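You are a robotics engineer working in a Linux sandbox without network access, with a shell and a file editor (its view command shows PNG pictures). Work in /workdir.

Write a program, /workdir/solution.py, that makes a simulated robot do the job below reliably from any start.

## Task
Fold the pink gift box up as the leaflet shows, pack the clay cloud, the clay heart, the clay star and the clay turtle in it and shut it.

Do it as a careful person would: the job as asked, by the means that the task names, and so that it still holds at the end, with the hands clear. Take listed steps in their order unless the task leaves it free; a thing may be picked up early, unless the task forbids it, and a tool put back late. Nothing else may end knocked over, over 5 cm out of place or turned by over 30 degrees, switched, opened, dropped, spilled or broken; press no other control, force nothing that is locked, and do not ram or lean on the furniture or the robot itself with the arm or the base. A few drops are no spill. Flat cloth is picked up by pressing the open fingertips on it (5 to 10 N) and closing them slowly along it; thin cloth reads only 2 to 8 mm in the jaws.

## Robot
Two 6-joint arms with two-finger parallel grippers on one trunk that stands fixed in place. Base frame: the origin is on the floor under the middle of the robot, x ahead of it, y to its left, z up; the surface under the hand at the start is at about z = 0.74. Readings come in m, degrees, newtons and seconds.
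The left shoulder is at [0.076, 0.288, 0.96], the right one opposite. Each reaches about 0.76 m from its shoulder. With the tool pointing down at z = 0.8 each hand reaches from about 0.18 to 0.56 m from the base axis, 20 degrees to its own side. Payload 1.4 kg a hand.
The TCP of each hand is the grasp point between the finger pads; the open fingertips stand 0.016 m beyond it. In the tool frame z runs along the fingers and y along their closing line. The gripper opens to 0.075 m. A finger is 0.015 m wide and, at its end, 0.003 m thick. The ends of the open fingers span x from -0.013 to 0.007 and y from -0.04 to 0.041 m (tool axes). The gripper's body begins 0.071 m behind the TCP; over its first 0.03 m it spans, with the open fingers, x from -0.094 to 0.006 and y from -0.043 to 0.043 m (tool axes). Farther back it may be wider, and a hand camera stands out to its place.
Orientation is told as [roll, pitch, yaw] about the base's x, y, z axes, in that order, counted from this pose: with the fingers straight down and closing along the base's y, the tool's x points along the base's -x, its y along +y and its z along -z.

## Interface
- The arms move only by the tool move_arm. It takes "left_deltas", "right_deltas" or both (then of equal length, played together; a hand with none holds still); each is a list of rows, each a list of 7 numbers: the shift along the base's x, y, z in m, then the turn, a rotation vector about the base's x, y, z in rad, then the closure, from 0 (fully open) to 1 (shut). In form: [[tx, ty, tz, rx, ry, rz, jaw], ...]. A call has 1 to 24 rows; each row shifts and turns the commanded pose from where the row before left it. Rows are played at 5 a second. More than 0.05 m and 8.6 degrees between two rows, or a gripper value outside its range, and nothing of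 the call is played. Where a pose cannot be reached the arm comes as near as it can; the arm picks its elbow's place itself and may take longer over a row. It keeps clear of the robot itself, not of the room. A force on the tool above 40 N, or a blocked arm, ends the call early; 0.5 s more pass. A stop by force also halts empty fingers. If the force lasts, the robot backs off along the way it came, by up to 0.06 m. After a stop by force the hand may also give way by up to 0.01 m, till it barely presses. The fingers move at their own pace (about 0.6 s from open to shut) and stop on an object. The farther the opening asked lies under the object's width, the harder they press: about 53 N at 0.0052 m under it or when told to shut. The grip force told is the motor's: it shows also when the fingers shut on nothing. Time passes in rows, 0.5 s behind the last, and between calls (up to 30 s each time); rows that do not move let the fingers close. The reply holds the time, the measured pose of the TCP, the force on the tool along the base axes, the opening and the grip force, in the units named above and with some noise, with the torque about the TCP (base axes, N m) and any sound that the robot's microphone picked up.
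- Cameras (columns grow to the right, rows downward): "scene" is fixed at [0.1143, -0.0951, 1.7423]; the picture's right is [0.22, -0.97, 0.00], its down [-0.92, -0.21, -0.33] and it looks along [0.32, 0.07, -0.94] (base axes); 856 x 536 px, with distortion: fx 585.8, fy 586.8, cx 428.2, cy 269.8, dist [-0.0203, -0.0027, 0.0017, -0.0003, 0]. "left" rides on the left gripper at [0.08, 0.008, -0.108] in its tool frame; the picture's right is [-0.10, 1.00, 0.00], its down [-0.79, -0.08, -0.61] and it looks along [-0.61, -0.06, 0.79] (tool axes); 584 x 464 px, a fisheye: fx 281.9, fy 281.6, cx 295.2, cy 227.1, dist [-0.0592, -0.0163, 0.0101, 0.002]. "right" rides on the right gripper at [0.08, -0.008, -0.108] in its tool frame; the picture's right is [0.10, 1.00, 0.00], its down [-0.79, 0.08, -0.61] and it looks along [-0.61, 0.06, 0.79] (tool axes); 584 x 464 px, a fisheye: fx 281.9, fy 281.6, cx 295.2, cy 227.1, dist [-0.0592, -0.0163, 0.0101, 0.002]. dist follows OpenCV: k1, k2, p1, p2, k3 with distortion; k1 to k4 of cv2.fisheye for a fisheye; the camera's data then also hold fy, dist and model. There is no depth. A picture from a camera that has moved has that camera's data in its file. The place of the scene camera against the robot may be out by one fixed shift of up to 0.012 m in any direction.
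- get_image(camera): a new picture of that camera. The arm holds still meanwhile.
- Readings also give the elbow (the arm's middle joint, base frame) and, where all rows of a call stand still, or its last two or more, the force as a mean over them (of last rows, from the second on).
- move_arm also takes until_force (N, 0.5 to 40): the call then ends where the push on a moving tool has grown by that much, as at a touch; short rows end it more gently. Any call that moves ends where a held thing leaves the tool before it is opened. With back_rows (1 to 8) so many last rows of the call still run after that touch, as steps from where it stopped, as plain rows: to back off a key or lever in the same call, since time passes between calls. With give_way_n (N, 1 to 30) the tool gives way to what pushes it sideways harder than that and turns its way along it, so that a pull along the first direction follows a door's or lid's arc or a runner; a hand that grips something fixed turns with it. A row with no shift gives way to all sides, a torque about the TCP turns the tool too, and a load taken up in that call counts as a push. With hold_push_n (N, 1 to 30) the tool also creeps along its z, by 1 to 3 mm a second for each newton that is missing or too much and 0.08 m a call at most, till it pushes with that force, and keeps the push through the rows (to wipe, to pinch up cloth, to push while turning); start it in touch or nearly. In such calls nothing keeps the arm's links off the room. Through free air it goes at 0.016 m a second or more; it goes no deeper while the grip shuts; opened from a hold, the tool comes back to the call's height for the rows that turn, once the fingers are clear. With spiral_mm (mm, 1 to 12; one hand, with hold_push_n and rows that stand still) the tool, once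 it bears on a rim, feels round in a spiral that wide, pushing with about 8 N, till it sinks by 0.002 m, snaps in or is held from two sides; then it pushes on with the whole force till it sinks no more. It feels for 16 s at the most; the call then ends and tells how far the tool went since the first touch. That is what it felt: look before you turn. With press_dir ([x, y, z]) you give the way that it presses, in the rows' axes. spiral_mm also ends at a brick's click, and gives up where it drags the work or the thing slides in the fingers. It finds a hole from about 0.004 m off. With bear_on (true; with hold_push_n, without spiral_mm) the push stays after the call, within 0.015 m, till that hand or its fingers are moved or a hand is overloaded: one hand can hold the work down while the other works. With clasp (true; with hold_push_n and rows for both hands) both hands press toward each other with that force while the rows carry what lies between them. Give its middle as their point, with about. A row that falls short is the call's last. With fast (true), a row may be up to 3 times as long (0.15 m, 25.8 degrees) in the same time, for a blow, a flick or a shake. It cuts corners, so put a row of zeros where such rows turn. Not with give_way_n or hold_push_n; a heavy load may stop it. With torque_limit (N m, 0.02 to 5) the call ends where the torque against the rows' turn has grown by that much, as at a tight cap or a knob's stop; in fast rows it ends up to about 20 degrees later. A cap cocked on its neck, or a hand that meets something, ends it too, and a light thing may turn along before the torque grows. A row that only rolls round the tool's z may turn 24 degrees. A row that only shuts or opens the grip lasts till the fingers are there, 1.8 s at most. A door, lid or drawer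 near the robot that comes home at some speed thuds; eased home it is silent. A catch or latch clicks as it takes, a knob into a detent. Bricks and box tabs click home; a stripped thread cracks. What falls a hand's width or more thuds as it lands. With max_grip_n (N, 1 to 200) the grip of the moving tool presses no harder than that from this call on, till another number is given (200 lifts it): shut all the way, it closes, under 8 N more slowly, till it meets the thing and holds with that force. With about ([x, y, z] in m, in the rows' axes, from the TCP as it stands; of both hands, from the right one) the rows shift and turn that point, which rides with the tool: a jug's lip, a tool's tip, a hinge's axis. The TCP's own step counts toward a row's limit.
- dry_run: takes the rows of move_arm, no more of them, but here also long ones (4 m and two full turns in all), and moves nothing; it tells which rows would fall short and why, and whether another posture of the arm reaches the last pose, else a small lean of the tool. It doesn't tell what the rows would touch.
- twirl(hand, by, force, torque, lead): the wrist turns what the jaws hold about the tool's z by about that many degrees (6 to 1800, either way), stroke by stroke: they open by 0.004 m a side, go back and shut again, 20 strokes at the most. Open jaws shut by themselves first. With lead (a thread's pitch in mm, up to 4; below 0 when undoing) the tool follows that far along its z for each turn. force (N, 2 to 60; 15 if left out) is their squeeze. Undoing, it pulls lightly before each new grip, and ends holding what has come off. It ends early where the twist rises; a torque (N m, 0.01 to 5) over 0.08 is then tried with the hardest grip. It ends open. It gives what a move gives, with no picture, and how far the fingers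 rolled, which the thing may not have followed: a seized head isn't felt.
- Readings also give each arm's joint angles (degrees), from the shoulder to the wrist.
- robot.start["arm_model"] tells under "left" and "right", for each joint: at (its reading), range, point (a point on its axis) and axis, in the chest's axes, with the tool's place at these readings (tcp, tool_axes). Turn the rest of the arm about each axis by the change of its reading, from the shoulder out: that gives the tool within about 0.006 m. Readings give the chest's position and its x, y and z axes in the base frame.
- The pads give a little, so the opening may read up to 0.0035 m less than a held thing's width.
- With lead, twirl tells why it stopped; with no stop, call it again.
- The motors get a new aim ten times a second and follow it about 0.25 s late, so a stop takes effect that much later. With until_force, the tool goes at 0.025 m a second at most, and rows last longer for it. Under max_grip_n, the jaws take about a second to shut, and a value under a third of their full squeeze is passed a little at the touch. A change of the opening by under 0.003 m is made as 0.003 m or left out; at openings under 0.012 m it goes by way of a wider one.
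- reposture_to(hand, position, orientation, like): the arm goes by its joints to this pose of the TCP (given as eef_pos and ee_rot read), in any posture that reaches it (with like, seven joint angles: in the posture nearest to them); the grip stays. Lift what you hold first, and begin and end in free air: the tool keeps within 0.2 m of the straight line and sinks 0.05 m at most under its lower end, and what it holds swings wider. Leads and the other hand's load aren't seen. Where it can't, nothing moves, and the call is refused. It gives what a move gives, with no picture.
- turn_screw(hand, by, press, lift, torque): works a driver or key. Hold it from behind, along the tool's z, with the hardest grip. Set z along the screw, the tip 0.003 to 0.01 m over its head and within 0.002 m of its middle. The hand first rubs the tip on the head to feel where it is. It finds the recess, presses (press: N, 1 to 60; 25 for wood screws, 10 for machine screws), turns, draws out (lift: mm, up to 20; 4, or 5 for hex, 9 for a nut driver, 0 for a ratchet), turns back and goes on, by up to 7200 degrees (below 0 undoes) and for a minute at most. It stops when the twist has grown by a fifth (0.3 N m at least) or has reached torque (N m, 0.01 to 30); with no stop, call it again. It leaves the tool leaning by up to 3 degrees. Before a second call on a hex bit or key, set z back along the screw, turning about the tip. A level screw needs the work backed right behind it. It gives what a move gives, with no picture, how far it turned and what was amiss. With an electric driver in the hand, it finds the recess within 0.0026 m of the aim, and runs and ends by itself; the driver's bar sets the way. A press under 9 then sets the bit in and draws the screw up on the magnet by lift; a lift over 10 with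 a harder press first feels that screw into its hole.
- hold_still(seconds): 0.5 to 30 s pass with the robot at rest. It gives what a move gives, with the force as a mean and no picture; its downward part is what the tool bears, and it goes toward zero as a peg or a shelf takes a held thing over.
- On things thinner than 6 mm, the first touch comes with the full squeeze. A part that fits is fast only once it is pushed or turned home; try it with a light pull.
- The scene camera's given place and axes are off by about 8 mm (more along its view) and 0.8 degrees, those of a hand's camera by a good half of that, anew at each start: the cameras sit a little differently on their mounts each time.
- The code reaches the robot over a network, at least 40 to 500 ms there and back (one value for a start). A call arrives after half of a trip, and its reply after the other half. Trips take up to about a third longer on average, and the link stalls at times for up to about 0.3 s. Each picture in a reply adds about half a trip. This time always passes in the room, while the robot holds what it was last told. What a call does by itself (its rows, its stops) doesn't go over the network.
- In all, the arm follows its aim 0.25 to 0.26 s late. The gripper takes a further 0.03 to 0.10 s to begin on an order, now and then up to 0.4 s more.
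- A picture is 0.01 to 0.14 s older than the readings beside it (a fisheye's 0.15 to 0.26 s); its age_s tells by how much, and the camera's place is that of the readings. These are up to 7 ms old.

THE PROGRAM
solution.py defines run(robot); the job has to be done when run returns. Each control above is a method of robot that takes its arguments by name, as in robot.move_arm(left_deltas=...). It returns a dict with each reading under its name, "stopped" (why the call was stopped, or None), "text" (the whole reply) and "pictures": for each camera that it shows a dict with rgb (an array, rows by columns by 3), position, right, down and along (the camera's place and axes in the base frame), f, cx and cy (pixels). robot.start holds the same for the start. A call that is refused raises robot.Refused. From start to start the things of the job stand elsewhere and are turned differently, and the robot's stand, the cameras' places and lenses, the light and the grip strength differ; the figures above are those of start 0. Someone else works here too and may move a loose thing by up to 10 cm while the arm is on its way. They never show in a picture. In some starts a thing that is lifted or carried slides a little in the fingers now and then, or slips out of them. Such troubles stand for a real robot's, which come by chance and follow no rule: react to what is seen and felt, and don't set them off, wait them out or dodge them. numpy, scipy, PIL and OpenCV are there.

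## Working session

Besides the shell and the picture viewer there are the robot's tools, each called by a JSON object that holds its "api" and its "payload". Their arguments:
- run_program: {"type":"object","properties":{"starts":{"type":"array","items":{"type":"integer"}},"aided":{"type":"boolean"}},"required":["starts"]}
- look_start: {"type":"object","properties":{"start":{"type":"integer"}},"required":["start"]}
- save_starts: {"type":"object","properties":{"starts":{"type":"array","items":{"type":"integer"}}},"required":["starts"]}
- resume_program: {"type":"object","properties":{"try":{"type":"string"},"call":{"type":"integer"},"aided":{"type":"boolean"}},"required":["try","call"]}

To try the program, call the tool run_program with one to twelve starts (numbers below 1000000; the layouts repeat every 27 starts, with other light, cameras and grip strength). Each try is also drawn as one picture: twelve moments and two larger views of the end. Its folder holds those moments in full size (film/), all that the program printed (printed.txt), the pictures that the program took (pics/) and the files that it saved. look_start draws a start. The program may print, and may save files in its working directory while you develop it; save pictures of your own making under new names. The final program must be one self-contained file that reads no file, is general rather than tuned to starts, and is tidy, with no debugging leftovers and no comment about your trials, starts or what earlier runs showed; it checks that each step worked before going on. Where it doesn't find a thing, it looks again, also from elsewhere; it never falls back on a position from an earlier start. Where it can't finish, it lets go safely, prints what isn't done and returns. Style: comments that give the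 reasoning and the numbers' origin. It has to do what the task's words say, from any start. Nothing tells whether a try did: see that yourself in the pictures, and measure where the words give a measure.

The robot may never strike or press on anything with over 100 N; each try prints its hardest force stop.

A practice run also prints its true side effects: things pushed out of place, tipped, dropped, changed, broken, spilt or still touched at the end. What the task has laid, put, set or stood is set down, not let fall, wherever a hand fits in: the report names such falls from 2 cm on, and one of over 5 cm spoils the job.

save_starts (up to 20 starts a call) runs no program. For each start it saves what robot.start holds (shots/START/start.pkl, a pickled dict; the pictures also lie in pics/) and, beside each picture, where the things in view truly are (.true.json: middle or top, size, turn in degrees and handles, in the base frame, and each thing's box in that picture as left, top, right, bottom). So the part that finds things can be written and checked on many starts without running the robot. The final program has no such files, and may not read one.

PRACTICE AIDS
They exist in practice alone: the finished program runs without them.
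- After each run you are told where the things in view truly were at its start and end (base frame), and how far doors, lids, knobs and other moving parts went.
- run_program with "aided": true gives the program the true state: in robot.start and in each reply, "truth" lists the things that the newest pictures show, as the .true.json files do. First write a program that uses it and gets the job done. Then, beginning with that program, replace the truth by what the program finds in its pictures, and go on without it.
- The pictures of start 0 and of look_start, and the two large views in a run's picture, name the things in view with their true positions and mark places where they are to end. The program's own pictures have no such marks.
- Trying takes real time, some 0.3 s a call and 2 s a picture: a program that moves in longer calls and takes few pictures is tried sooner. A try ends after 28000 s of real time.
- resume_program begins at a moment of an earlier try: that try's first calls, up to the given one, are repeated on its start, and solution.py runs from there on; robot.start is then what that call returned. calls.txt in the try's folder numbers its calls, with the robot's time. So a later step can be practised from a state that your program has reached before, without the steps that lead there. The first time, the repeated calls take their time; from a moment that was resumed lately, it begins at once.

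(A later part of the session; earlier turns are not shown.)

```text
The box is folded, packed and shut.

start 63: the program ran to its end; ended at 1511 s after 787 calls; force stops 0; side effects: none; picture: runs/067_start63/film.png
truly, at the start (base frame, m): pink gift box middle [0.364, -0.062, 0.741], turned -93.0 degrees; clay cloud middle [0.415, 0.217, 0.749], turned 173.0 degrees; pink gift box inside top [0.365, -0.062, 0.743], turned -93.0 degrees; clay heart middle [0.53, 0.111, 0.749], turned 108.0 degrees; clay star middle [0.685, -0.208, 0.749], turned 128.0 degrees; clay turtle middle [0.528, -0.243, 0.749], turned 2.0 degrees; pink gift box left side middle [0.37, 0.04, 0.741], turned to -0.0 degrees (shut 90.0, open 0.0); pink gift box left front ear middle [0.263, 0.047, 0.741], turned to -0.0 degrees (shut 90.0, open 0.0); pink gift box left back ear middle [0.476, 0.034, 0.741], turned to 0.0 degrees (shut 90.0, open 0.0); pink gift box front wall middle [0.257, -0.055, 0.741], turned to -0.0 degrees (shut 90.0, open 0.0); pink gift box wall top middle [0.228, -0.054, 0.741], turned to -0.0 degrees (shut 90.0, open 0.0); pink gift box right front ear middle [0.25, -0.157, 0.741], turned to -0.0 degrees (shut 90.0, open 0.0); pink gift box inner wall middle [0.199, -0.052, 0.741], turned to 0.0 degrees (shut 90.0, open 0.0); pink gift box right side middle [0.358, -0.164, 0.741], turned to -0.0 degrees (shut 90.0, open 0.0); pink gift box back wall middle [0.471, -0.068, 0.741], turned to -0.0 degrees (shut 90.0, open 0.0); pink gift box right back ear middle [0.464, -0.17, 0.741], turned to 0.0 degrees (shut 90.0, open 0.0)
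truly, at the end (base frame, m): pink gift box middle [0.37, -0.102, 0.741], turned -142.0 degrees; pink gift box inside top [0.371, -0.104, 0.743], turned -142.0 degrees; pink gift box right side middle [0.31, -0.15, 0.767], turned to 90.4 degrees (shut 90.0, open 0.0); pink gift box right lid wing middle [0.316, -0.149, 0.769], turned to 91.9 degrees (shut 90.0, open 0.0); pink gift box lid middle [0.374, -0.107, 0.789], turned to 93.7 degrees (shut 90.0, open 0.0); pink gift box back wall middle [0.421, -0.167, 0.767], turned to 88.8 degrees (shut 90.0, open 0.0); pink gift box wall top middle [0.321, -0.041, 0.793], turned to 85.7 degrees (shut 90.0, open 0.0); pink gift box lid flap middle [0.326, -0.047, 0.765], turned to 86.3 degrees (shut 90.0, open 0.0); pink gift box inner wall middle [0.324, -0.044, 0.768], turned to 93.4 degrees (shut 90.0, open 0.0); pink gift box front wall middle [0.319, -0.038, 0.767], turned to 89.5 degrees (shut 90.0, open 0.0); pink gift box left side middle [0.43, -0.055, 0.767], turned to 89.6 degrees (shut 90.0, open 0.0)
truly, parts that move: pink gift box left side turns from 90 (shut) to 0 (open) degrees: -0 at the start, -0 to 149.5 on the way, 89.6 at the end; pink gift box left front ear turns from 90 (shut) to 0 (open) degrees: -0 at the start, -31.6 to 142.7 on the way, 89.6 at the end; pink gift box left back ear turns from 90 (shut) to 0 (open) degrees: 0 at the start, -32.1 to 151.2 on the way, 89.5 at the end; pink gift box front wall turns from 90 (shut) to 0 (open) degrees: -0 at the start, -2.5 to 90.7 on the way, 89.5 at the end; pink gift box wall top turns from 90 (shut) to 0 (open) degrees: -0 at the start, -0 to 96.5 on the way, 85.7 at the end; pink gift box right front ear turns from 90 (shut) to 0 (open) degrees: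 -0 at the start, -25.8 to 142.1 on the way, 89.6 at the end; pink gift box inner wall turns from 90 (shut) to 0 (open) degrees: 0 at the start, -0.2 to 111.1 on the way, 93.4 at the end; pink gift box right side turns from 90 (shut) to 0 (open) degrees: -0 at the start, -0.4 to 147.4 on the way, 90.4 at the end
Trouble in rolling the front over: stopped in row 16 (left hand): the held thing left the tool; the commanded pose is now the meas
Trouble in shutting the lid: the lid does not come along
The box is folded, packed and shut.

start 65: the program ran to its end; ended at 1609 s after 740 calls; force stops 1, the hardest at 40 N; side effects: none; picture: runs/067_start65/film.png
truly, at the start (base frame, m): pink gift box middle [0.322, -0.081, 0.741], turned -82.0 degrees; clay cloud middle [0.437, 0.138, 0.749], turned -151.0 degrees; pink gift box inside top [0.324, -0.08, 0.743], turned -82.0 degrees; clay heart middle [0.405, 0.301, 0.749], turned 158.0 degrees; clay star middle [0.625, -0.194, 0.749], turned 111.0 degrees; clay turtle middle [0.697, -0.259, 0.749], turned 144.0 degrees; pink gift box right side middle [0.337, -0.182, 0.741], turned to -0.0 degrees (shut 90.0, open 0.0); pink gift box left side middle [0.307, 0.02, 0.741], turned to -0.0 degrees (shut 90.0, open 0.0); pink gift box front wall middle [0.216, -0.096, 0.741], turned to -0.0 degrees (shut 90.0, open 0.0); pink gift box right front ear middle [0.23, -0.197, 0.741], turned to -0.0 degrees (shut 90.0, open 0.0); pink gift box wall top middle [0.187, -0.1, 0.741], turned to -0.0 degrees (shut 90.0, open 0.0); pink gift box left back ear middle [0.413, 0.036, 0.741], turned to 0.0 degrees (shut 90.0, open 0.0); pink gift box right back ear middle [0.442, -0.166, 0.741], turned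 to 0.0 degrees (shut 90.0, open 0.0); pink gift box back wall middle [0.428, -0.065, 0.741], turned to -0.0 degrees (shut 90.0, open 0.0); pink gift box inner wall middle [0.159, -0.104, 0.741], turned to 0.0 degrees (shut 90.0, open 0.0); pink gift box left front ear middle [0.201, 0.005, 0.741], turned to -0.0 degrees (shut 90.0, open 0.0)
truly, at the end (base frame, m): pink gift box right lid wing middle [0.31, -0.151, 0.77], turned to 90.5 degrees (shut 90.0, open 0.0); pink gift box right side middle [0.303, -0.151, 0.767], turned to 90.1 degrees (shut 90.0, open 0.0); pink gift box lid middle [0.366, -0.107, 0.79], turned to 94.4 degrees (shut 90.0, open 0.0); pink gift box back wall middle [0.415, -0.165, 0.767], turned to 87.6 degrees (shut 90.0, open 0.0); pink gift box wall top middle [0.311, -0.041, 0.793], turned to 88.4 degrees (shut 90.0, open 0.0); pink gift box lid flap middle [0.316, -0.048, 0.766], turned to 85.4 degrees (shut 90.0, open 0.0); pink gift box inner wall middle [0.313, -0.044, 0.767], turned to 90.8 degrees (shut 90.0, open 0.0); pink gift box front wall middle [0.309, -0.039, 0.767], turned to 89.4 degrees (shut 90.0, open 0.0); pink gift box left side middle [0.42, -0.052, 0.767], turned to 90.1 degrees (shut 90.0, open 0.0); box leaflet middle [0.653, 0.297, 0.873], turned -94.0 degrees
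truly, parts that move: pink gift box right side turns from 90 (shut) to 0 (open) degrees: -0 at the start, -0 to 155.6 on the way, 90.1 at the end; pink gift box left side turns from 90 (shut) to 0 (open) degrees: -0 at the start, -0 to 149.4 on the way, 90.1 at the end; pink gift box front wall turns from 90 (shut) to 0 (open) degrees: -0 at the start, -4.3 to 90.6 on the way, 89.4 at the end; pink gift box right front ear turns from 90 (shut) to 0 (open) degrees: -0 at the start, -52.5 to 141.8 on the way, 89.6 at the end; pink gift box wall top turns from 90 (shut) to 0 (open) degrees: -0 at the start, -1.1 to 98.2 on the way, 88.4 at the end; pink gift box left back ear turns from 90 (shut) to 0 (open) degrees: 0 at the start, -31.8 to 149.1 on the way, 89.5 at the end; pink gift box right back ear turns from 90 (shut) to 0 (open) degrees: 0 at the start, -52.9 to 151.3 on the way, 89.5 at the end; pink gift box back wall turns from 90 (shut) to 0 (open) degrees: -0 at the start, -1.1 to 90.5 on the way, 87.6 at the end
Trouble in raising the first side: the blank slips off the finger
The box is folded, packed and shut.

start 67: the program ran to its end; ended at 1358 s after 678 calls; force stops 1, the hardest at 40 N; side effects: none; picture: runs/067_start67/film.png
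truly, at the start (base frame, m): pink gift box middle [0.378, -0.087, 0.741], turned -105.0 degrees; clay cloud middle [0.455, 0.301, 0.749], turned -113.0 degrees; pink gift box inside top [0.38, -0.088, 0.743], turned -105.0 degrees; clay heart middle [0.412, 0.19, 0.749], turned -172.0 degrees; clay star middle [0.486, -0.284, 0.749], turned 160.0 degrees; clay turtle middle [0.418, -0.284, 0.749], turned 179.0 degrees; pink gift box left front ear middle [0.3, 0.039, 0.741], turned to -0.0 degrees (shut 90.0, open 0.0); pink gift box right front ear middle [0.248, -0.158, 0.741], turned to -0.0 degrees (shut 90.0, open 0.0); pink gift box inner wall middle [0.219, -0.045, 0.741], turned to 0.0 degrees (shut 90.0, open 0.0); pink gift box wall top middle [0.247, -0.052, 0.741], turned to -0.0 degrees (shut 90.0, open 0.0); pink gift box front wall middle [0.274, -0.06, 0.741], turned to -0.0 degrees (shut 90.0, open 0.0); pink gift box right side middle [0.352, -0.186, 0.741], turned to -0.0 degrees (shut 90.0, open 0.0); pink gift box left side middle [0.404, 0.012, 0.741], turned to -0.0 degrees (shut 90.0, open 0.0); pink gift box right back ear middle [0.455, -0.213, 0.741], turned to 0.0 degrees (shut 90.0, open 0.0); pink gift box back wall middle [0.482, -0.115, 0.741], turned to -0.0 degrees (shut 90.0, open 0.0); pink gift box left back ear middle [0.507, -0.016, 0.741], turned to 0.0 degrees (shut 90.0, open 0.0)
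truly, at the end (base frame, m): pink gift box right lid wing middle [0.347, -0.122, 0.772], turned to 91.8 degrees (shut 90.0, open 0.0); pink gift box right side middle [0.34, -0.123, 0.767], turned to 89.5 degrees (shut 90.0, open 0.0); pink gift box lid middle [0.402, -0.077, 0.792], turned to 92.8 degrees (shut 90.0, open 0.0); pink gift box back wall middle [0.453, -0.133, 0.767], turned to 87.5 degrees (shut 90.0, open 0.0); pink gift box wall top middle [0.344, -0.013, 0.793], turned to 86.1 degrees (shut 90.0, open 0.0); pink gift box lid flap middle [0.35, -0.02, 0.771], turned to 86.9 degrees (shut 90.0, open 0.0); pink gift box inner wall middle [0.347, -0.016, 0.768], turned to 93.1 degrees (shut 90.0, open 0.0); pink gift box front wall middle [0.342, -0.011, 0.767], turned to 89.5 degrees (shut 90.0, open 0.0); box leaflet middle [0.639, 0.324, 0.873], turned -99.0 degrees; pink gift box left side middle [0.454, -0.02, 0.767], turned to 90.4 degrees (shut 90.0, open 0.0)
truly, parts that move: pink gift box left front ear turns from 90 (shut) to 0 (open) degrees: -0 at the start, -28.3 to 141.4 on the way, 89.6 at the end; pink gift box right front ear turns from 90 (shut) to 0 (open) degrees: -0 at the start, -27.6 to 141.5 on the way, 89.6 at the end; pink gift box inner wall turns from 90 (shut) to 0 (open) degrees: 0 at the start, -1.5 to 110 on the way, 93.1 at the end; pink gift box wall top turns from 90 (shut) to 0 (open) degrees: -0 at the start, -1.4 to 97.5 on the way, 86.1 at the end; pink gift box front wall turns from 90 (shut) to 0 (open) degrees: -0 at the start, -2.3 to 90.8 on the way, 89.5 at the end; pink gift box right side turns from 90 (shut) to 0 (open) degrees: -0 at the start, -0 to 148.2 on the way, 89.5 at the end; pink gift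 box left side turns from 90 (shut) to 0 (open) degrees: -0 at the start, -0.2 to 148.7 on the way, 90.4 at the end; pink gift box right back ear turns from 90 (shut) to 0 (open) degrees: 0 at the start, -27.8 to 151.7 on the way, 89.4 at the end
Trouble in raising the first side: stopped in row 7 (right hand): the force on the tool passed its limit at 40 N (the readings are
The box is folded, packed and shut.

start 70: the program ran to its end; ended at 1519 s after 673 calls; force stops 0; side effects: none; picture: runs/067_start70/film.png
truly, at the start (base frame, m): pink gift box middle [0.425, -0.007, 0.741], turned -93.0 degrees; clay cloud middle [0.34, 0.222, 0.749], turned -35.0 degrees; pink gift box inside top [0.427, -0.007, 0.743], turned -93.0 degrees; clay heart middle [0.467, 0.324, 0.749], turned -115.0 degrees; clay star middle [0.381, -0.269, 0.749], turned -31.0 degrees; clay turtle middle [0.458, -0.196, 0.749], turned -45.0 degrees; pink gift box right front ear middle [0.312, -0.103, 0.741], turned to -0.0 degrees (shut 90.0, open 0.0); pink gift box left front ear middle [0.323, 0.101, 0.741], turned to -0.0 degrees (shut 90.0, open 0.0); pink gift box right side middle [0.419, -0.109, 0.741], turned to -0.0 degrees (shut 90.0, open 0.0); pink gift box front wall middle [0.318, -0.001, 0.741], turned to -0.0 degrees (shut 90.0, open 0.0); pink gift box wall top middle [0.289, 0.001, 0.741], turned to -0.0 degrees (shut 90.0, open 0.0); pink gift box inner wall middle [0.261, 0.002, 0.741], turned to 0.0 degrees (shut 90.0, open 0.0); pink gift box left side middle [0.431, 0.095, 0.741], turned to -0.0 degrees (shut 90.0, open 0.0); pink gift box right back ear middle [0.526, -0.115, 0.741], turned to 0.0 degrees (shut 90.0, open 0.0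); pink gift box back wall middle [0.532, -0.013, 0.741], turned to -0.0 degrees (shut 90.0, open 0.0); pink gift box left back ear middle [0.537, 0.089, 0.741], turned to 0.0 degrees (shut 90.0, open 0.0)
truly, at the end (base frame, m): pink gift box right side middle [0.328, -0.072, 0.767], turned to 89.5 degrees (shut 90.0, open 0.0); pink gift box right lid wing middle [0.334, -0.07, 0.769], turned to 91.9 degrees (shut 90.0, open 0.0); pink gift box wall top middle [0.319, 0.037, 0.793], turned to 88.4 degrees (shut 90.0, open 0.0); pink gift box front wall middle [0.317, 0.039, 0.767], turned to 89.4 degrees (shut 90.0, open 0.0); pink gift box inner wall middle [0.322, 0.035, 0.767], turned to 90.8 degrees (shut 90.0, open 0.0); pink gift box lid flap middle [0.325, 0.032, 0.765], turned to 86.9 degrees (shut 90.0, open 0.0); pink gift box back wall middle [0.44, -0.069, 0.767], turned to 89.3 degrees (shut 90.0, open 0.0); pink gift box lid middle [0.383, -0.018, 0.789], turned to 93.2 degrees (shut 90.0, open 0.0); pink gift box left side middle [0.429, 0.043, 0.767], turned to 90.4 degrees (shut 90.0, open 0.0)
truly, parts that move: pink gift box right front ear turns from 90 (shut) to 0 (open) degrees: -0 at the start, -27.8 to 141.6 on the way, 89.6 at the end; pink gift box left front ear turns from 90 (shut) to 0 (open) degrees: -0 at the start, -41.1 to 141.5 on the way, 89.6 at the end; pink gift box right side turns from 90 (shut) to 0 (open) degrees: -0 at the start, -0.6 to 148.4 on the way, 89.5 at the end; pink gift box front wall turns from 90 (shut) to 0 (open) degrees: -0 at the start, -4 to 90.6 on the way, 89.4 at the end; pink gift box wall top turns from 90 (shut) to 0 (open) degrees: -0 at the start, -0 to 97.6 on the way, 88.4 at the end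; pink gift box inner wall turns from 90 (shut) to 0 (open) degrees: 0 at the start, 0 to 112.1 on the way, 90.8 at the end; pink gift box left side turns from 90 (shut) to 0 (open) degrees: -0 at the start, -0 to 152.2 on the way, 90.4 at the end; pink gift box right back ear turns from 90 (shut) to 0 (open) degrees: 0 at the start, -27.8 to 151.5 on the way, 89.6 at the end
Trouble in packing the turtle: no way to carry the turtle
The box is folded, packed and shut.

start 73: the program ran to its end; ended at 1414 s after 714 calls; force stops 1, the hardest at 40 N; side effects: none; picture: runs/067_start73/film.png
truly, at the start (base frame, m): pink gift box middle [0.35, 0.018, 0.741], turned -93.0 degrees; clay cloud middle [0.424, 0.207, 0.749], turned -146.0 degrees; pink gift box inside top [0.352, 0.018, 0.743], turned -93.0 degrees; clay heart middle [0.338, 0.32, 0.749], turned 172.0 degrees; clay star middle [0.479, -0.173, 0.749], turned -18.0 degrees; clay turtle middle [0.369, -0.171, 0.749], turned 141.0 degrees; pink gift box right side middle [0.344, -0.084, 0.741], turned to -0.0 degrees (shut 90.0, open 0.0); pink gift box left side middle [0.356, 0.12, 0.741], turned to -0.0 degrees (shut 90.0, open 0.0); pink gift box right front ear middle [0.237, -0.077, 0.741], turned to -0.0 degrees (shut 90.0, open 0.0); pink gift box left front ear middle [0.249, 0.126, 0.741], turned to -0.0 degrees (shut 90.0, open 0.0); pink gift box front wall middle [0.243, 0.025, 0.741], turned to -0.0 degrees (shut 90.0, open 0.0); pink gift box right back ear middle [0.45, -0.09, 0.741], turned to 0.0 degrees (shut 90.0, open 0.0); pink gift box left back ear middle [0.462, 0.114, 0.741], turned to 0.0 degrees (shut 90.0, open 0.0); pink gift box wall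 top middle [0.214, 0.026, 0.741], turned to -0.0 degrees (shut 90.0, open 0.0); pink gift box back wall middle [0.457, 0.012, 0.741], turned to -0.0 degrees (shut 90.0, open 0.0); pink gift box inner wall middle [0.185, 0.028, 0.741], turned to 0.0 degrees (shut 90.0, open 0.0)
truly, at the end (base frame, m): pink gift box inside top [0.384, -0.06, 0.743], turned -135.0 degrees; pink gift box right side middle [0.329, -0.113, 0.767], turned to 90.4 degrees (shut 90.0, open 0.0); pink gift box right lid wing middle [0.335, -0.112, 0.769], turned to 92.2 degrees (shut 90.0, open 0.0); pink gift box lid middle [0.387, -0.063, 0.789], turned to 93.7 degrees (shut 90.0, open 0.0); pink gift box back wall middle [0.441, -0.117, 0.767], turned to 88.7 degrees (shut 90.0, open 0.0); pink gift box wall top middle [0.327, -0.004, 0.793], turned to 88.3 degrees (shut 90.0, open 0.0); pink gift box front wall middle [0.325, -0.001, 0.767], turned to 89.4 degrees (shut 90.0, open 0.0); pink gift box inner wall middle [0.33, -0.006, 0.768], turned to 90.9 degrees (shut 90.0, open 0.0); pink gift box lid flap middle [0.333, -0.009, 0.765], turned to 86.2 degrees (shut 90.0, open 0.0); pink gift box left side middle [0.437, -0.005, 0.767], turned to 89.6 degrees (shut 90.0, open 0.0); box leaflet middle [0.662, 0.368, 0.873], turned -84.0 degrees
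truly, parts that move: pink gift box right side turns from 90 (shut) to 0 (open) degrees: -0 at the start, -0 to 147.5 on the way, 90.4 at the end; pink gift box left side turns from 90 (shut) to 0 (open) degrees: -0 at the start, -0.3 to 146.5 on the way, 89.6 at the end; pink gift box right front ear turns from 90 (shut) to 0 (open) degrees: -0 at the start, -26.1 to 140.8 on the way, 89.6 at the end; pink gift box left front ear turns from 90 (shut) to 0 (open) degrees: -0 at the start, -23.1 to 140.9 on the way, 89.6 at the end; pink gift box front wall turns from 90 (shut) to 0 (open) degrees: -0 at the start, -3.9 to 91 on the way, 89.4 at the end; pink gift box right back ear turns from 90 (shut) to 0 (open) degrees: 0 at the start, -26.5 to 151.9 on the way, 89.6 at the end; pink gift box left back ear turns from 90 (shut) to 0 (open) degrees: 0 at the start, -23.4 to 152.9 on the way, 89.5 at the end; pink gift box wall top turns from 90 (shut) to 0 (open) degrees: -0 at the start, -3.1 to 97.6 on the way, 88.3 at the end
Trouble in putting the star aside: stopped in row 3 (right hand): the held thing left the tool; the commanded pose is now the meas
Trouble in raising the first side: the blank slips off the finger
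The box is folded, packed and shut.

start 74: the program ran to its end; ended at 1383 s after 676 calls; force stops 0; side effects: none; picture: runs/067_start74/film.png
truly, at the start (base frame, m): pink gift box middle [0.406, -0.016, 0.741], turned -108.0 degrees; clay cloud middle [0.451, 0.248, 0.749], turned -105.0 degrees; pink gift box inside top [0.407, -0.017, 0.743], turned -108.0 degrees; clay heart middle [0.33, 0.183, 0.749], turned 16.0 degrees; clay star middle [0.488, -0.203, 0.749], turned -5.0 degrees; clay turtle middle [0.764, -0.178, 0.749], turned -144.0 degrees; pink gift box left front ear middle [0.334, 0.114, 0.741], turned to -0.0 degrees (shut 90.0, open 0.0); pink gift box left side middle [0.437, 0.081, 0.741], turned to -0.0 degrees (shut 90.0, open 0.0); pink gift box front wall middle [0.304, 0.016, 0.741], turned to -0.0 degrees (shut 90.0, open 0.0); pink gift box wall top middle [0.276, 0.025, 0.741], turned to -0.0 degrees (shut 90.0, open 0.0); pink gift box inner wall middle [0.249, 0.034, 0.741], turned to 0.0 degrees (shut 90.0, open 0.0); pink gift box left back ear middle [0.538, 0.049, 0.741], turned to 0.0 degrees (shut 90.0, open 0.0); pink gift box right front ear middle [0.272, -0.081, 0.741], turned to -0.0 degrees (shut 90.0, open 0.0); pink gift box back wall middle [0.508, -0.049, 0.741], turned to -0.0 degrees (shut 90.0, open 0.0); pink gift box right side middle [0.375, -0.114, 0.741], turned to -0.0 degrees (shut 90.0, open 0.0); pink gift box left lid wing middle [0.636, 0.007, 0.741], turned to 0.0 degrees (shut 90.0, open 0.0)
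truly, at the end (base frame, m): pink gift box middle [0.394, -0.126, 0.741], turned -141.0 degrees; pink gift box right lid wing middle [0.341, -0.174, 0.772], turned to 92.4 degrees (shut 90.0, open 0.0); pink gift box right side middle [0.334, -0.174, 0.767], turned to 89.6 degrees (shut 90.0, open 0.0); pink gift box right back ear middle [0.406, -0.217, 0.767], turned to 89.4 degrees (shut 90.0, open 0.0); pink gift box lid middle [0.398, -0.131, 0.792], turned to 92.8 degrees (shut 90.0, open 0.0); pink gift box back wall middle [0.446, -0.19, 0.767], turned to 87.6 degrees (shut 90.0, open 0.0); pink gift box wall top middle [0.344, -0.065, 0.793], turned to 90.0 degrees (shut 90.0, open 0.0); pink gift box lid flap middle [0.349, -0.071, 0.77], turned to 86.9 degrees (shut 90.0, open 0.0); pink gift box inner wall middle [0.347, -0.068, 0.767], turned to 89.2 degrees (shut 90.0, open 0.0); pink gift box front wall middle [0.342, -0.062, 0.767], turned to 89.4 degrees (shut 90.0, open 0.0); pink gift box left side middle [0.453, -0.078, 0.767], turned to 89.5 degrees (shut 90.0, open 0.0)
truly, parts that move: pink gift box left front ear turns from 90 (shut) to 0 (open) degrees: -0 at the start, -29.6 to 141.4 on the way, 89.6 at the end; pink gift box left side turns from 90 (shut) to 0 (open) degrees: -0 at the start, -0.4 to 149 on the way, 89.5 at the end; pink gift box front wall turns from 90 (shut) to 0 (open) degrees: -0 at the start, -3.9 to 91.5 on the way, 89.4 at the end; pink gift box wall top turns from 90 (shut) to 0 (open) degrees: -0 at the start, -0 to 97.4 on the way, 90 at the end; pink gift box inner wall turns from 90 (shut) to 0 (open) degrees: 0 at the start, 0 to 108.6 on the way, 89.2 at the end; pink gift box left back ear turns from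 90 (shut) to 0 (open) degrees: 0 at the start, -30.1 to 151.3 on the way, 89.4 at the end; pink gift box right front ear turns from 90 (shut) to 0 (open) degrees: -0 at the start, -14.8 to 140.8 on the way, 89.6 at the end; pink gift box back wall turns from 90 (shut) to 0 (open) degrees: -0 at the start, -0 to 90.5 on the way, 87.6 at the end
The box is folded, packed and shut.

start 76: the program ran to its end; ended at 1456 s after 728 calls; force stops 1, the hardest at 40 N; side effects: none; picture: runs/067_start76/film.png
truly, at the start (base frame, m): pink gift box middle [0.452, -0.051, 0.741], turned -117.0 degrees; clay cloud middle [0.514, 0.162, 0.749], turned -30.0 degrees; pink gift box inside top [0.453, -0.051, 0.743], turned -117.0 degrees; clay heart middle [0.502, 0.307, 0.749], turned -28.0 degrees; clay star middle [0.645, -0.326, 0.749], turned 1.0 degrees; clay turtle middle [0.478, -0.332, 0.749], turned -115.0 degrees; pink gift box inner wall middle [0.305, 0.024, 0.741], turned to 0.0 degrees (shut 90.0, open 0.0); pink gift box left front ear middle [0.402, 0.089, 0.741], turned to -0.0 degrees (shut 90.0, open 0.0); pink gift box wall top middle [0.33, 0.011, 0.741], turned to -0.0 degrees (shut 90.0, open 0.0); pink gift box front wall middle [0.356, -0.002, 0.741], turned to -0.0 degrees (shut 90.0, open 0.0); pink gift box left side middle [0.498, 0.041, 0.741], turned to -0.0 degrees (shut 90.0, open 0.0); pink gift box right front ear middle [0.31, -0.093, 0.741], turned to -0.0 degrees (shut 90.0, open 0.0); pink gift box right side middle [0.406, -0.142, 0.741], turned to -0.0 degrees (shut 90.0, open 0.0); pink gift box left back ear middle [0.593, -0.008, 0.741], turned to 0.0 degrees (shut 90.0, open 0.0); pink gift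 box back wall middle [0.548, -0.099, 0.741], turned to -0.0 degrees (shut 90.0, open 0.0); pink gift box right back ear middle [0.501, -0.19, 0.741], turned to 0.0 degrees (shut 90.0, open 0.0)
truly, at the end (base frame, m): pink gift box right lid wing middle [0.343, -0.128, 0.771], turned to 92.5 degrees (shut 90.0, open 0.0); pink gift box right side middle [0.336, -0.128, 0.767], turned to 90.8 degrees (shut 90.0, open 0.0); pink gift box lid middle [0.396, -0.081, 0.791], turned to 93.5 degrees (shut 90.0, open 0.0); pink gift box back wall middle [0.449, -0.135, 0.767], turned to 87.6 degrees (shut 90.0, open 0.0); pink gift box wall top middle [0.337, -0.019, 0.793], turned to 83.3 degrees (shut 90.0, open 0.0); pink gift box lid flap middle [0.342, -0.025, 0.769], turned to 86.2 degrees (shut 90.0, open 0.0); pink gift box inner wall middle [0.339, -0.022, 0.768], turned to 95.9 degrees (shut 90.0, open 0.0); pink gift box front wall middle [0.334, -0.017, 0.767], turned to 89.5 degrees (shut 90.0, open 0.0); pink gift box left side middle [0.446, -0.022, 0.767], turned to 89.6 degrees (shut 90.0, open 0.0)
truly, parts that move: pink gift box inner wall turns from 90 (shut) to 0 (open) degrees: 0 at the start, -0.4 to 111.1 on the way, 95.9 at the end; pink gift box left front ear turns from 90 (shut) to 0 (open) degrees: -0 at the start, -24.5 to 141.2 on the way, 89.6 at the end; pink gift box wall top turns from 90 (shut) to 0 (open) degrees: -0 at the start, -0.3 to 96.8 on the way, 83.3 at the end; pink gift box front wall turns from 90 (shut) to 0 (open) degrees: -0 at the start, -1.8 to 90.9 on the way, 89.5 at the end; pink gift box left side turns from 90 (shut) to 0 (open) degrees: -0 at the start, -0 to 147 on the way, 89.6 at the end; pink gift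 box right front ear turns from 90 (shut) to 0 (open) degrees: -0 at the start, -20.2 to 141.1 on the way, 89.6 at the end; pink gift box right side turns from 90 (shut) to 0 (open) degrees: -0 at the start, -0.4 to 145.4 on the way, 90.8 at the end; pink gift box left back ear turns from 90 (shut) to 0 (open) degrees: 0 at the start, -24.8 to 149.4 on the way, 89.4 at the end
Trouble in putting the star aside: stopped in row 3 (left hand): the held thing left the tool; the commanded pose is now the measu
The box is folded, packed and shut.

start 77: the program ran to its end; ended at 1434 s after 737 calls; force stops 0; side effects: none; picture: runs/067_start77/film.png
truly, at the start (base frame, m): pink gift box middle [0.342, -0.066, 0.741], turned -100.0 degrees; clay cloud middle [0.328, 0.141, 0.749], turned -33.0 degrees; pink gift box inside top [0.344, -0.066, 0.743], turned -100.0 degrees; clay heart middle [0.494, 0.191, 0.749], turned -65.0 degrees; clay star middle [0.444, -0.276, 0.749], turned 81.0 degrees; clay turtle middle [0.697, -0.238, 0.749], turned -87.0 degrees; pink gift box right side middle [0.324, -0.167, 0.741], turned to -0.0 degrees (shut 90.0, open 0.0); pink gift box left side middle [0.36, 0.035, 0.741], turned to -0.0 degrees (shut 90.0, open 0.0); pink gift box left front ear middle [0.255, 0.053, 0.741], turned to -0.0 degrees (shut 90.0, open 0.0); pink gift box right back ear middle [0.429, -0.185, 0.741], turned to 0.0 degrees (shut 90.0, open 0.0); pink gift box right front ear middle [0.218, -0.147, 0.741], turned to -0.0 degrees (shut 90.0, open 0.0); pink gift box left back ear middle [0.465, 0.015, 0.741], turned to 0.0 degrees (shut 90.0, open 0.0); pink gift box front wall middle [0.237, -0.047, 0.741], turned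 to -0.0 degrees (shut 90.0, open 0.0); pink gift box back wall middle [0.448, -0.085, 0.741], turned to -0.0 degrees (shut 90.0, open 0.0); pink gift box wall top middle [0.208, -0.042, 0.741], turned to -0.0 degrees (shut 90.0, open 0.0); pink gift box inner wall middle [0.18, -0.037, 0.741], turned to 0.0 degrees (shut 90.0, open 0.0)
truly, at the end (base frame, m): pink gift box inside top [0.384, -0.105, 0.743], turned -141.0 degrees; pink gift box right lid wing middle [0.331, -0.152, 0.769], turned to 92.1 degrees (shut 90.0, open 0.0); pink gift box right side middle [0.324, -0.152, 0.767], turned to 90.6 degrees (shut 90.0, open 0.0); pink gift box lid middle [0.388, -0.11, 0.789], turned to 94.8 degrees (shut 90.0, open 0.0); pink gift box back wall middle [0.435, -0.168, 0.767], turned to 87.7 degrees (shut 90.0, open 0.0); pink gift box wall top middle [0.334, -0.043, 0.793], turned to 87.3 degrees (shut 90.0, open 0.0); pink gift box lid flap middle [0.339, -0.049, 0.765], turned to 85.0 degrees (shut 90.0, open 0.0); pink gift box inner wall middle [0.337, -0.046, 0.768], turned to 91.9 degrees (shut 90.0, open 0.0); pink gift box front wall middle [0.332, -0.04, 0.767], turned to 89.4 degrees (shut 90.0, open 0.0); pink gift box left side middle [0.443, -0.056, 0.767], turned to 89.8 degrees (shut 90.0, open 0.0); box leaflet middle [0.673, 0.317, 0.873], turned -84.0 degrees
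truly, parts that move: pink gift box right side turns from 90 (shut) to 0 (open) degrees: -0 at the start, -0 to 149.2 on the way, 90.6 at the end; pink gift box left side turns from 90 (shut) to 0 (open) degrees: -0 at the start, -0.3 to 147.7 on the way, 89.8 at the end; pink gift box left front ear turns from 90 (shut) to 0 (open) degrees: -0 at the start, -26.5 to 141.5 on the way, 89.6 at the end; pink gift box right back ear turns from 90 (shut) to 0 (open) degrees: 0 at the start, -30.9 to 151.5 on the way, 89.5 at the end; pink gift box right front ear turns from 90 (shut) to 0 (open) degrees: -0 at the start, -30.4 to 142.2 on the way, 89.6 at the end; pink gift box left back ear turns from 90 (shut) to 0 (open) degrees: 0 at the start, -26.8 to 150.8 on the way, 89.5 at the end; pink gift box front wall turns from 90 (shut) to 0 (open) degrees: -0 at the start, -2.1 to 90.6 on the way, 89.4 at the end; pink gift box back wall turns from 90 (shut) to 0 (open) degrees: -0 at the start, -0.8 to 90.5 on the way, 87.7 at the end
Trouble in raising the first side: the blank slips off the finger
The box is folded, packed and shut.

start 80: the program ran to its end; ended at 1652 s after 739 calls; force stops 1, the hardest at 40 N; side effects: none; picture: runs/067_start80/film.png
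truly, at the start (base frame, m): pink gift box middle [0.341, -0.169, 0.741], turned -85.0 degrees; clay cloud middle [0.344, 0.032, 0.749], turned 142.0 degrees; pink gift box inside top [0.343, -0.169, 0.743], turned -85.0 degrees; clay heart middle [0.407, 0.123, 0.749], turned 57.0 degrees; clay star middle [0.391, -0.394, 0.749], turned -97.0 degrees; clay turtle middle [0.704, -0.396, 0.749], turned -169.0 degrees; pink gift box right side middle [0.35, -0.271, 0.741], turned to -0.0 degrees (shut 90.0, open 0.0); pink gift box right front ear middle [0.243, -0.28, 0.741], turned to -0.0 degrees (shut 90.0, open 0.0); pink gift box right back ear middle [0.456, -0.262, 0.741], turned to 0.0 degrees (shut 90.0, open 0.0); pink gift box left side middle [0.333, -0.067, 0.741], turned to -0.0 degrees (shut 90.0, open 0.0); pink gift box left front ear middle [0.225, -0.077, 0.741], turned to -0.0 degrees (shut 90.0, open 0.0); pink gift box left back ear middle [0.439, -0.059, 0.741], turned to 0.0 degrees (shut 90.0, open 0.0); pink gift box front wall middle [0.234, -0.178, 0.741], turned to -0.0 degrees (shut 90.0, open 0.0); pink gift box wall top middle [0.206, -0.181, 0.741], turned to -0.0 degrees (shut 90.0, open 0.0); pink gift box back wall middle [0.448, -0.16, 0.741], turned to -0.0 degrees (shut 90.0, open 0.0); pink gift box inner wall middle [0.177, -0.183, 0.741], turned to 0.0 degrees (shut 90.0, open 0.0)
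truly, at the end (base frame, m): pink gift box right lid wing middle [0.332, -0.096, 0.773], turned to 92.0 degrees (shut 90.0, open 0.0); pink gift box right side middle [0.326, -0.096, 0.767], turned to 90.3 degrees (shut 90.0, open 0.0); pink gift box wall top middle [0.322, 0.013, 0.793], turned to 84.6 degrees (shut 90.0, open 0.0); pink gift box lid middle [0.384, -0.046, 0.792], turned to 92.7 degrees (shut 90.0, open 0.0); pink gift box back wall middle [0.438, -0.099, 0.767], turned to 87.5 degrees (shut 90.0, open 0.0); pink gift box front wall middle [0.32, 0.015, 0.767], turned to 89.5 degrees (shut 90.0, open 0.0); pink gift box inner wall middle [0.325, 0.01, 0.768], turned to 94.5 degrees (shut 90.0, open 0.0); pink gift box lid flap middle [0.328, 0.007, 0.771], turned to 87.0 degrees (shut 90.0, open 0.0); pink gift box left side middle [0.432, 0.014, 0.767], turned to 89.9 degrees (shut 90.0, open 0.0); box leaflet middle [0.658, 0.216, 0.873], turned -83.0 degrees
truly, parts that move: pink gift box right side turns from 90 (shut) to 0 (open) degrees: -0 at the start, -0 to 149.2 on the way, 90.3 at the end; pink gift box right front ear turns from 90 (shut) to 0 (open) degrees: -0 at the start, -30.3 to 141.9 on the way, 89.6 at the end; pink gift box right back ear turns from 90 (shut) to 0 (open) degrees: 0 at the start, -30.8 to 151.2 on the way, 89.5 at the end; pink gift box left side turns from 90 (shut) to 0 (open) degrees: -0 at the start, -0 to 143.2 on the way, 89.9 at the end; pink gift box left front ear turns from 90 (shut) to 0 (open) degrees: -0 at the start, -19 to 143 on the way, 89.6 at the end; pink gift box left back ear turns from 90 (shut) to 0 (open) degrees: 0 at the start, -19 to 150.2 on the way, 89.5 at the end; pink gift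 box front wall turns from 90 (shut) to 0 (open) degrees: -0 at the start, -1 to 91.1 on the way, 89.5 at the end; pink gift box wall top turns from 90 (shut) to 0 (open) degrees: -0 at the start, -1 to 97.1 on the way, 84.6 at the end
Trouble in raising the first side: stopped in row 12 (left hand): the force on the tool passed its limit at 40 N (the readings are
The box is folded, packed and shut.
```

```bash
cd /workdir; cat /tmp/kin_bg.txt | cut -c1-420; grep -h -A1 "^Trouble" runs/067_start*/log.txt | grep -v "^--" | cut -c1-210 | uniq
```

```text
3 LEFT putting the turtle aside 1s robot 32s [no way to reach the turtle] putuas [no way to reach the turtle] putuas [no way to reach the turtle] putuas [no way to reach the turtle] putuas <t r0.29 l48 ro18 b22> [no way to reach the turtle] putuas [no way to reach the turtle] putuas [no way to reach the turtle] putuas
26 LEFT folding 2 ears 32s robot 800s puheas puclas pustas pustas <t r0.65 l48 ro-0 b22> putuas putuas putuas putuas putuas rafisi:0.91@0.38,-0.17,-15 ralesi:-0.15@0.34,-0.11,-45 fo4ea:0.67@0.34,-0.11,-45 fo3ea:0.48@0.38,-0.17,-115 [the right hand cannot reach that far] fo2ea:-0.20@0.36,-0.11,-125 [the right hand cannot reach that far] fo2ea:-0.43@0.36,-0.11,-125 [the right hand cannot reach that far] fo2ea:-0.55@0.3
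57 LEFT raising the right side 14s robot 455s [no way to reach the turtle] putuas [no way to reach the turtle] putuas [no way to reach the turtle] putuas [no way to reach the turtle] putuas <t r0.29 l48 ro18 b22> putuas pustas pustas <h r0.53 l52 ro-0 b8> puheas puheas [no free place for the heart] puheas rafisi:-0.30@0.46,-0.05,-157 rafisi:1.00@0.46,-0.05,-157 [no way to reach it] rarisi:1.00@0.46,-0.05,-157 [no way
80 LEFT folding 2 ears 28s robot 504s puheas puclas pustas pustas <t r0.65 l48 ro-0 b22> putuas putuas putuas putuas rafisi:0.91@0.39,-0.17,-16 ralesi:0.56@0.39,-0.13,-36 fo4ea:0.61@0.39,-0.13,-46 fo3ea:0.54@0.37,-0.13,-116 [no way to reach it] fo2ea [no way to reach it] fo2ea [no way to reach it] fo2ea [no way to reach it] fo2ea [no way to reach it] fo2ea [no way to reach it] fo2ea [no way to reach it] fo2ea
84 LEFT putting the turtle aside 0s robot 20s [no way to reach the turtle] putuas [no way to reach the turtle] putuas [no way to reach the turtle] putuas [no way to reach the turtle] putuas [no way to reach the turtle] putuas [no way to reach the turtle] putuas [no way to reach the turtle] putuas
107 LEFT folding 2 ears 72s robot 537s puheas puclas pustas pustas <t r0.65 l48 ro-0 b22> putuas putuas putuas putuas putuas putuas rafisi:0.93@0.36,-0.19,-5 ralesi:0.12@0.34,-0.09,-35 fo4ea:0.67@0.34,-0.09,-35 fo3ea:0.52@0.36,-0.09,-115 [no way to reach it] fo2ea [no way to reach it] fo2ea [no way to reach it] fo2ea [no way to reach it] fo2ea [no way to reach it] fo2ea [no way to reach it] fo2ea [no way to reach it]
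30 LEFT raising the right side 11s robot 440s <t r0.29 l44 ro17 b22> putuas pustas pustas <h r0.53 l52 ro-0 b8> puheas puheas rafisi:0.73@0.45,-0.03,-152 rafisi:1.00@0.45,-0.03,-152 [no way to reach it] rarisi:0.97@0.45,-0.03,-152 [no way to reach it] rarisi [no way to reach it] rarisi [no way to reach it] rarisi [no way to reach it] rarisi [no way to reach it] rarisi [no way to reach it] rarisi
53 LEFT folding 2 ears 29s robot 528s puheas puclas pustas pustas <t r0.65 l48 ro-0 b22> putuas putuas putuas putuas putuas [no free place for the turtle] putuas rafisi:0.91@0.38,-0.18,-13 ralesi:-0.15@0.34,-0.10,-43 fo4ea:0.67@0.34,-0.10,-43 fo3ea:0.52@0.36,-0.16,-123 [no way to reach it] fo2ea [no way to reach it] fo2ea [no way to reach it] fo2ea [no way to reach it] fo2ea [no way to reach it] fo2ea [no way to reac
28 ok 5s robot 282s puheas putuas putuas pustas shove[-0.    0.08 -0.1 ] pustas rafisi:0.59 rarisi:0.90
29 ok 5s robot 326s puheas puclas <s r0.69 l56 ro-39 b22> pustas pustas putuas shove[ 0.09  0.   -0.18] putuas rafisi:0.90 ralesi:0.85
32 ok 6s robot 272s puheas putuas putuas pustas shove[-0.02 -0.08 -0.3 ] pustas rafisi:0.92 rarisi:0.89
35 ok 5s robot 310s puclas <t r0.72 l64 ro44 b22> putuas putuas <s r0.55 l28 ro-0 b22> pustas shove[-0.01 -0.08  0.31] pustas rafisi:0.90 ralesi:0.86
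36 ok 5s robot 352s puclas <h r0.51 l52 ro-0 b8> puheas <s r0.63 l44 ro-0 b22> <s r0.55 l32 ro-0 b22> pustas pustas putuas shove[ 0.09 -0.02 -0.26] putuas rafisi:0.92 ralesi:0.17
39 ok 5s robot 297s puclas puheas pustas pustas putuas shove[ 0.05  0.04 -0.07] putuas rafisi:0.93 ralesi:0.74
41 ok 18s robot 725s puheas puclas <t r0.72 l64 ro-44 b22> <t r0.62 l44 ro-17 b22> <t r0.63 l48 ro-0 b22> <t r0.62 l48 ro-0 b22> <t r0.63 l48 ro-0 b22> <t r0.62 l44 ro-0 b22> [no way to carry the turtle] putuas <t r0.60 l28 ro-21 b22> <t r0.62 l44 ro-0 b22> <t r0.60 l28 ro-21 b22> <t r0.63 l44 ro-0 b22> <t r0.62 l44 ro-0 b22> <t r0.62 l48 ro-0 b22> [no way to carry the turtle] putuas <t r0.63 l48 ro-0 b22> <t r0.62 l
44 ok 12s robot 307s puclas puheas pustas pustas putuas shove[ 0.02 -0.1   0.01] putuas rafisi:0.82 rafisi:1.00 ralesi:0.77
47 ok 7s robot 341s puclas puheas <t r0.71 l64 ro-44 b22> <t r0.60 l36 ro-0 b22> <t r0.56 l32 ro-0 b22> putuas putuas pustas shove[-0.06 -0.05  0.01] pustas rafisi:0.91 rarisi:0.90
50 ok 5s robot 323s puheas puclas <t r0.64 l48 ro-0 b22> putuas putuas pustas shove[ 0.05 -0.08 -0.2 ] pustas rafisi:0.94 ralesi:0.83
Trouble in putting the turtle aside: no way to reach the turtle
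   at 41 [('<lambda>', 2408), ('put_aside', 2327), ('carry', 2272), ('drag', 2225), ('look_at', 2208), ('<lambda>', 2225), ('plan_drag', 2203)]
Trouble in putting the turtle aside: no way to reach the turtle
   at 52 [('<lambda>', 2408), ('put_aside', 2327), ('carry', 2272), ('drag', 2225), ('look_at', 2208), ('<lambda>', 2225), ('plan_drag', 2203)]
Trouble in putting the turtle aside: no way to reach the turtle
   at 63 [('<lambda>', 2408), ('put_aside', 2327), ('carry', 2272), ('drag', 2225), ('look_at', 2208), ('<lambda>', 2225), ('plan_drag', 2203)]
Trouble in putting the turtle aside: no way to reach the turtle
   at 74 [('<lambda>', 2408), ('put_aside', 2327), ('carry', 2272), ('drag', 2225), ('look_at', 2208), ('<lambda>', 2225), ('plan_drag', 2203)]
Trouble in putting the turtle aside: no way to reach the turtle
   at 89 [('<lambda>', 2408), ('put_aside', 2327), ('carry', 2272), ('drag', 2225), ('look_at', 2218), ('<lambda>', 2225), ('plan_drag', 2203)]
Trouble in putting the turtle aside: no way to reach the turtle
   at 106 [('<lambda>', 2408), ('put_aside', 2327), ('carry', 2272), ('drag', 2225), ('look_at', 2218), ('<lambda>', 2225), ('plan_drag', 2203)]
Trouble in putting the turtle aside: no way to reach the turtle
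   at 119 [('<lambda>', 2408), ('put_aside', 2327), ('carry', 2272), ('drag', 2225), ('look_at', 2208), ('<lambda>', 2225), ('plan_drag', 2203)]
Trouble in putting the star aside: stopped in row 3 (right hand): the held thing left the tool; the commanded pose is now the measured one
   at 77 [('<lambda>', 2408), ('put_aside', 2327), ('carry', 2282), ('move', 566), ('play', 593)]
Trouble in raising the first side: stopped in row 11 (right hand): the force on the tool passed its limit at 40 N (the readings are from after the stop); the commanded pose is now the measured one
   at 145 [('first_side', 1727), ('<genexpr>', 1727), ('prop_up', 1750), ('move', 566), ('play', 593)]
Trouble in rolling the front over: stopped in row 16 (left hand): the held thing left the tool; the commanded pose is now the measured one
   at 402 [('front', 1939), ('press', 1577), ('hover', 1486), ('travel', 1448), ('move', 566), ('play', 593)]
Trouble in shutting the lid: the lid does not come along
   at 711 [('shut', 2077)]
Trouble in raising the first side: the blank slips off the finger
   at 181 [('first_side', 1728)]
Trouble in raising the first side: stopped in row 7 (right hand): the force on the tool passed its limit at 40 N (the readings are from after the stop); the commanded pose is now the measured one
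   at 138 [('first_side', 1727), ('<genexpr>', 1727), ('prop_up', 1750), ('move', 566), ('play', 593)]
Trouble in packing the turtle: no way to carry the turtle
   at 579 [('<lambda>', 2434), ('pack', 2348), ('carry', 2266), ('look_at', 2208), ('<lambda>', 2266), ('plan_carry', 2255)]
Trouble in putting the star aside: stopped in row 3 (right hand): the held thing left the tool; the commanded pose is now the measured one
   at 64 [('<lambda>', 2408), ('put_aside', 2327), ('carry', 2282), ('move', 566), ('play', 593)]
Trouble in raising the first side: the blank slips off the finger
   at 176 [('first_side', 1728)]
Trouble in putting the star aside: stopped in row 3 (left hand): the held thing left the tool; the commanded pose is now the measured one
   at 157 [('<lambda>', 2408), ('put_aside', 2327), ('carry', 2282), ('move', 566), ('play', 593)]
Trouble in raising the first side: the blank slips off the finger
   at 178 [('first_side', 1728)]
Trouble in raising the first side: stopped in row 12 (left hand): the force on the tool passed its limit at 40 N (the readings are from after the stop); the commanded pose is now the measured one
   at 206 [('first_side', 1727), ('<genexpr>', 1727), ('prop_up', 1750), ('move', 566), ('play', 593)]
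```

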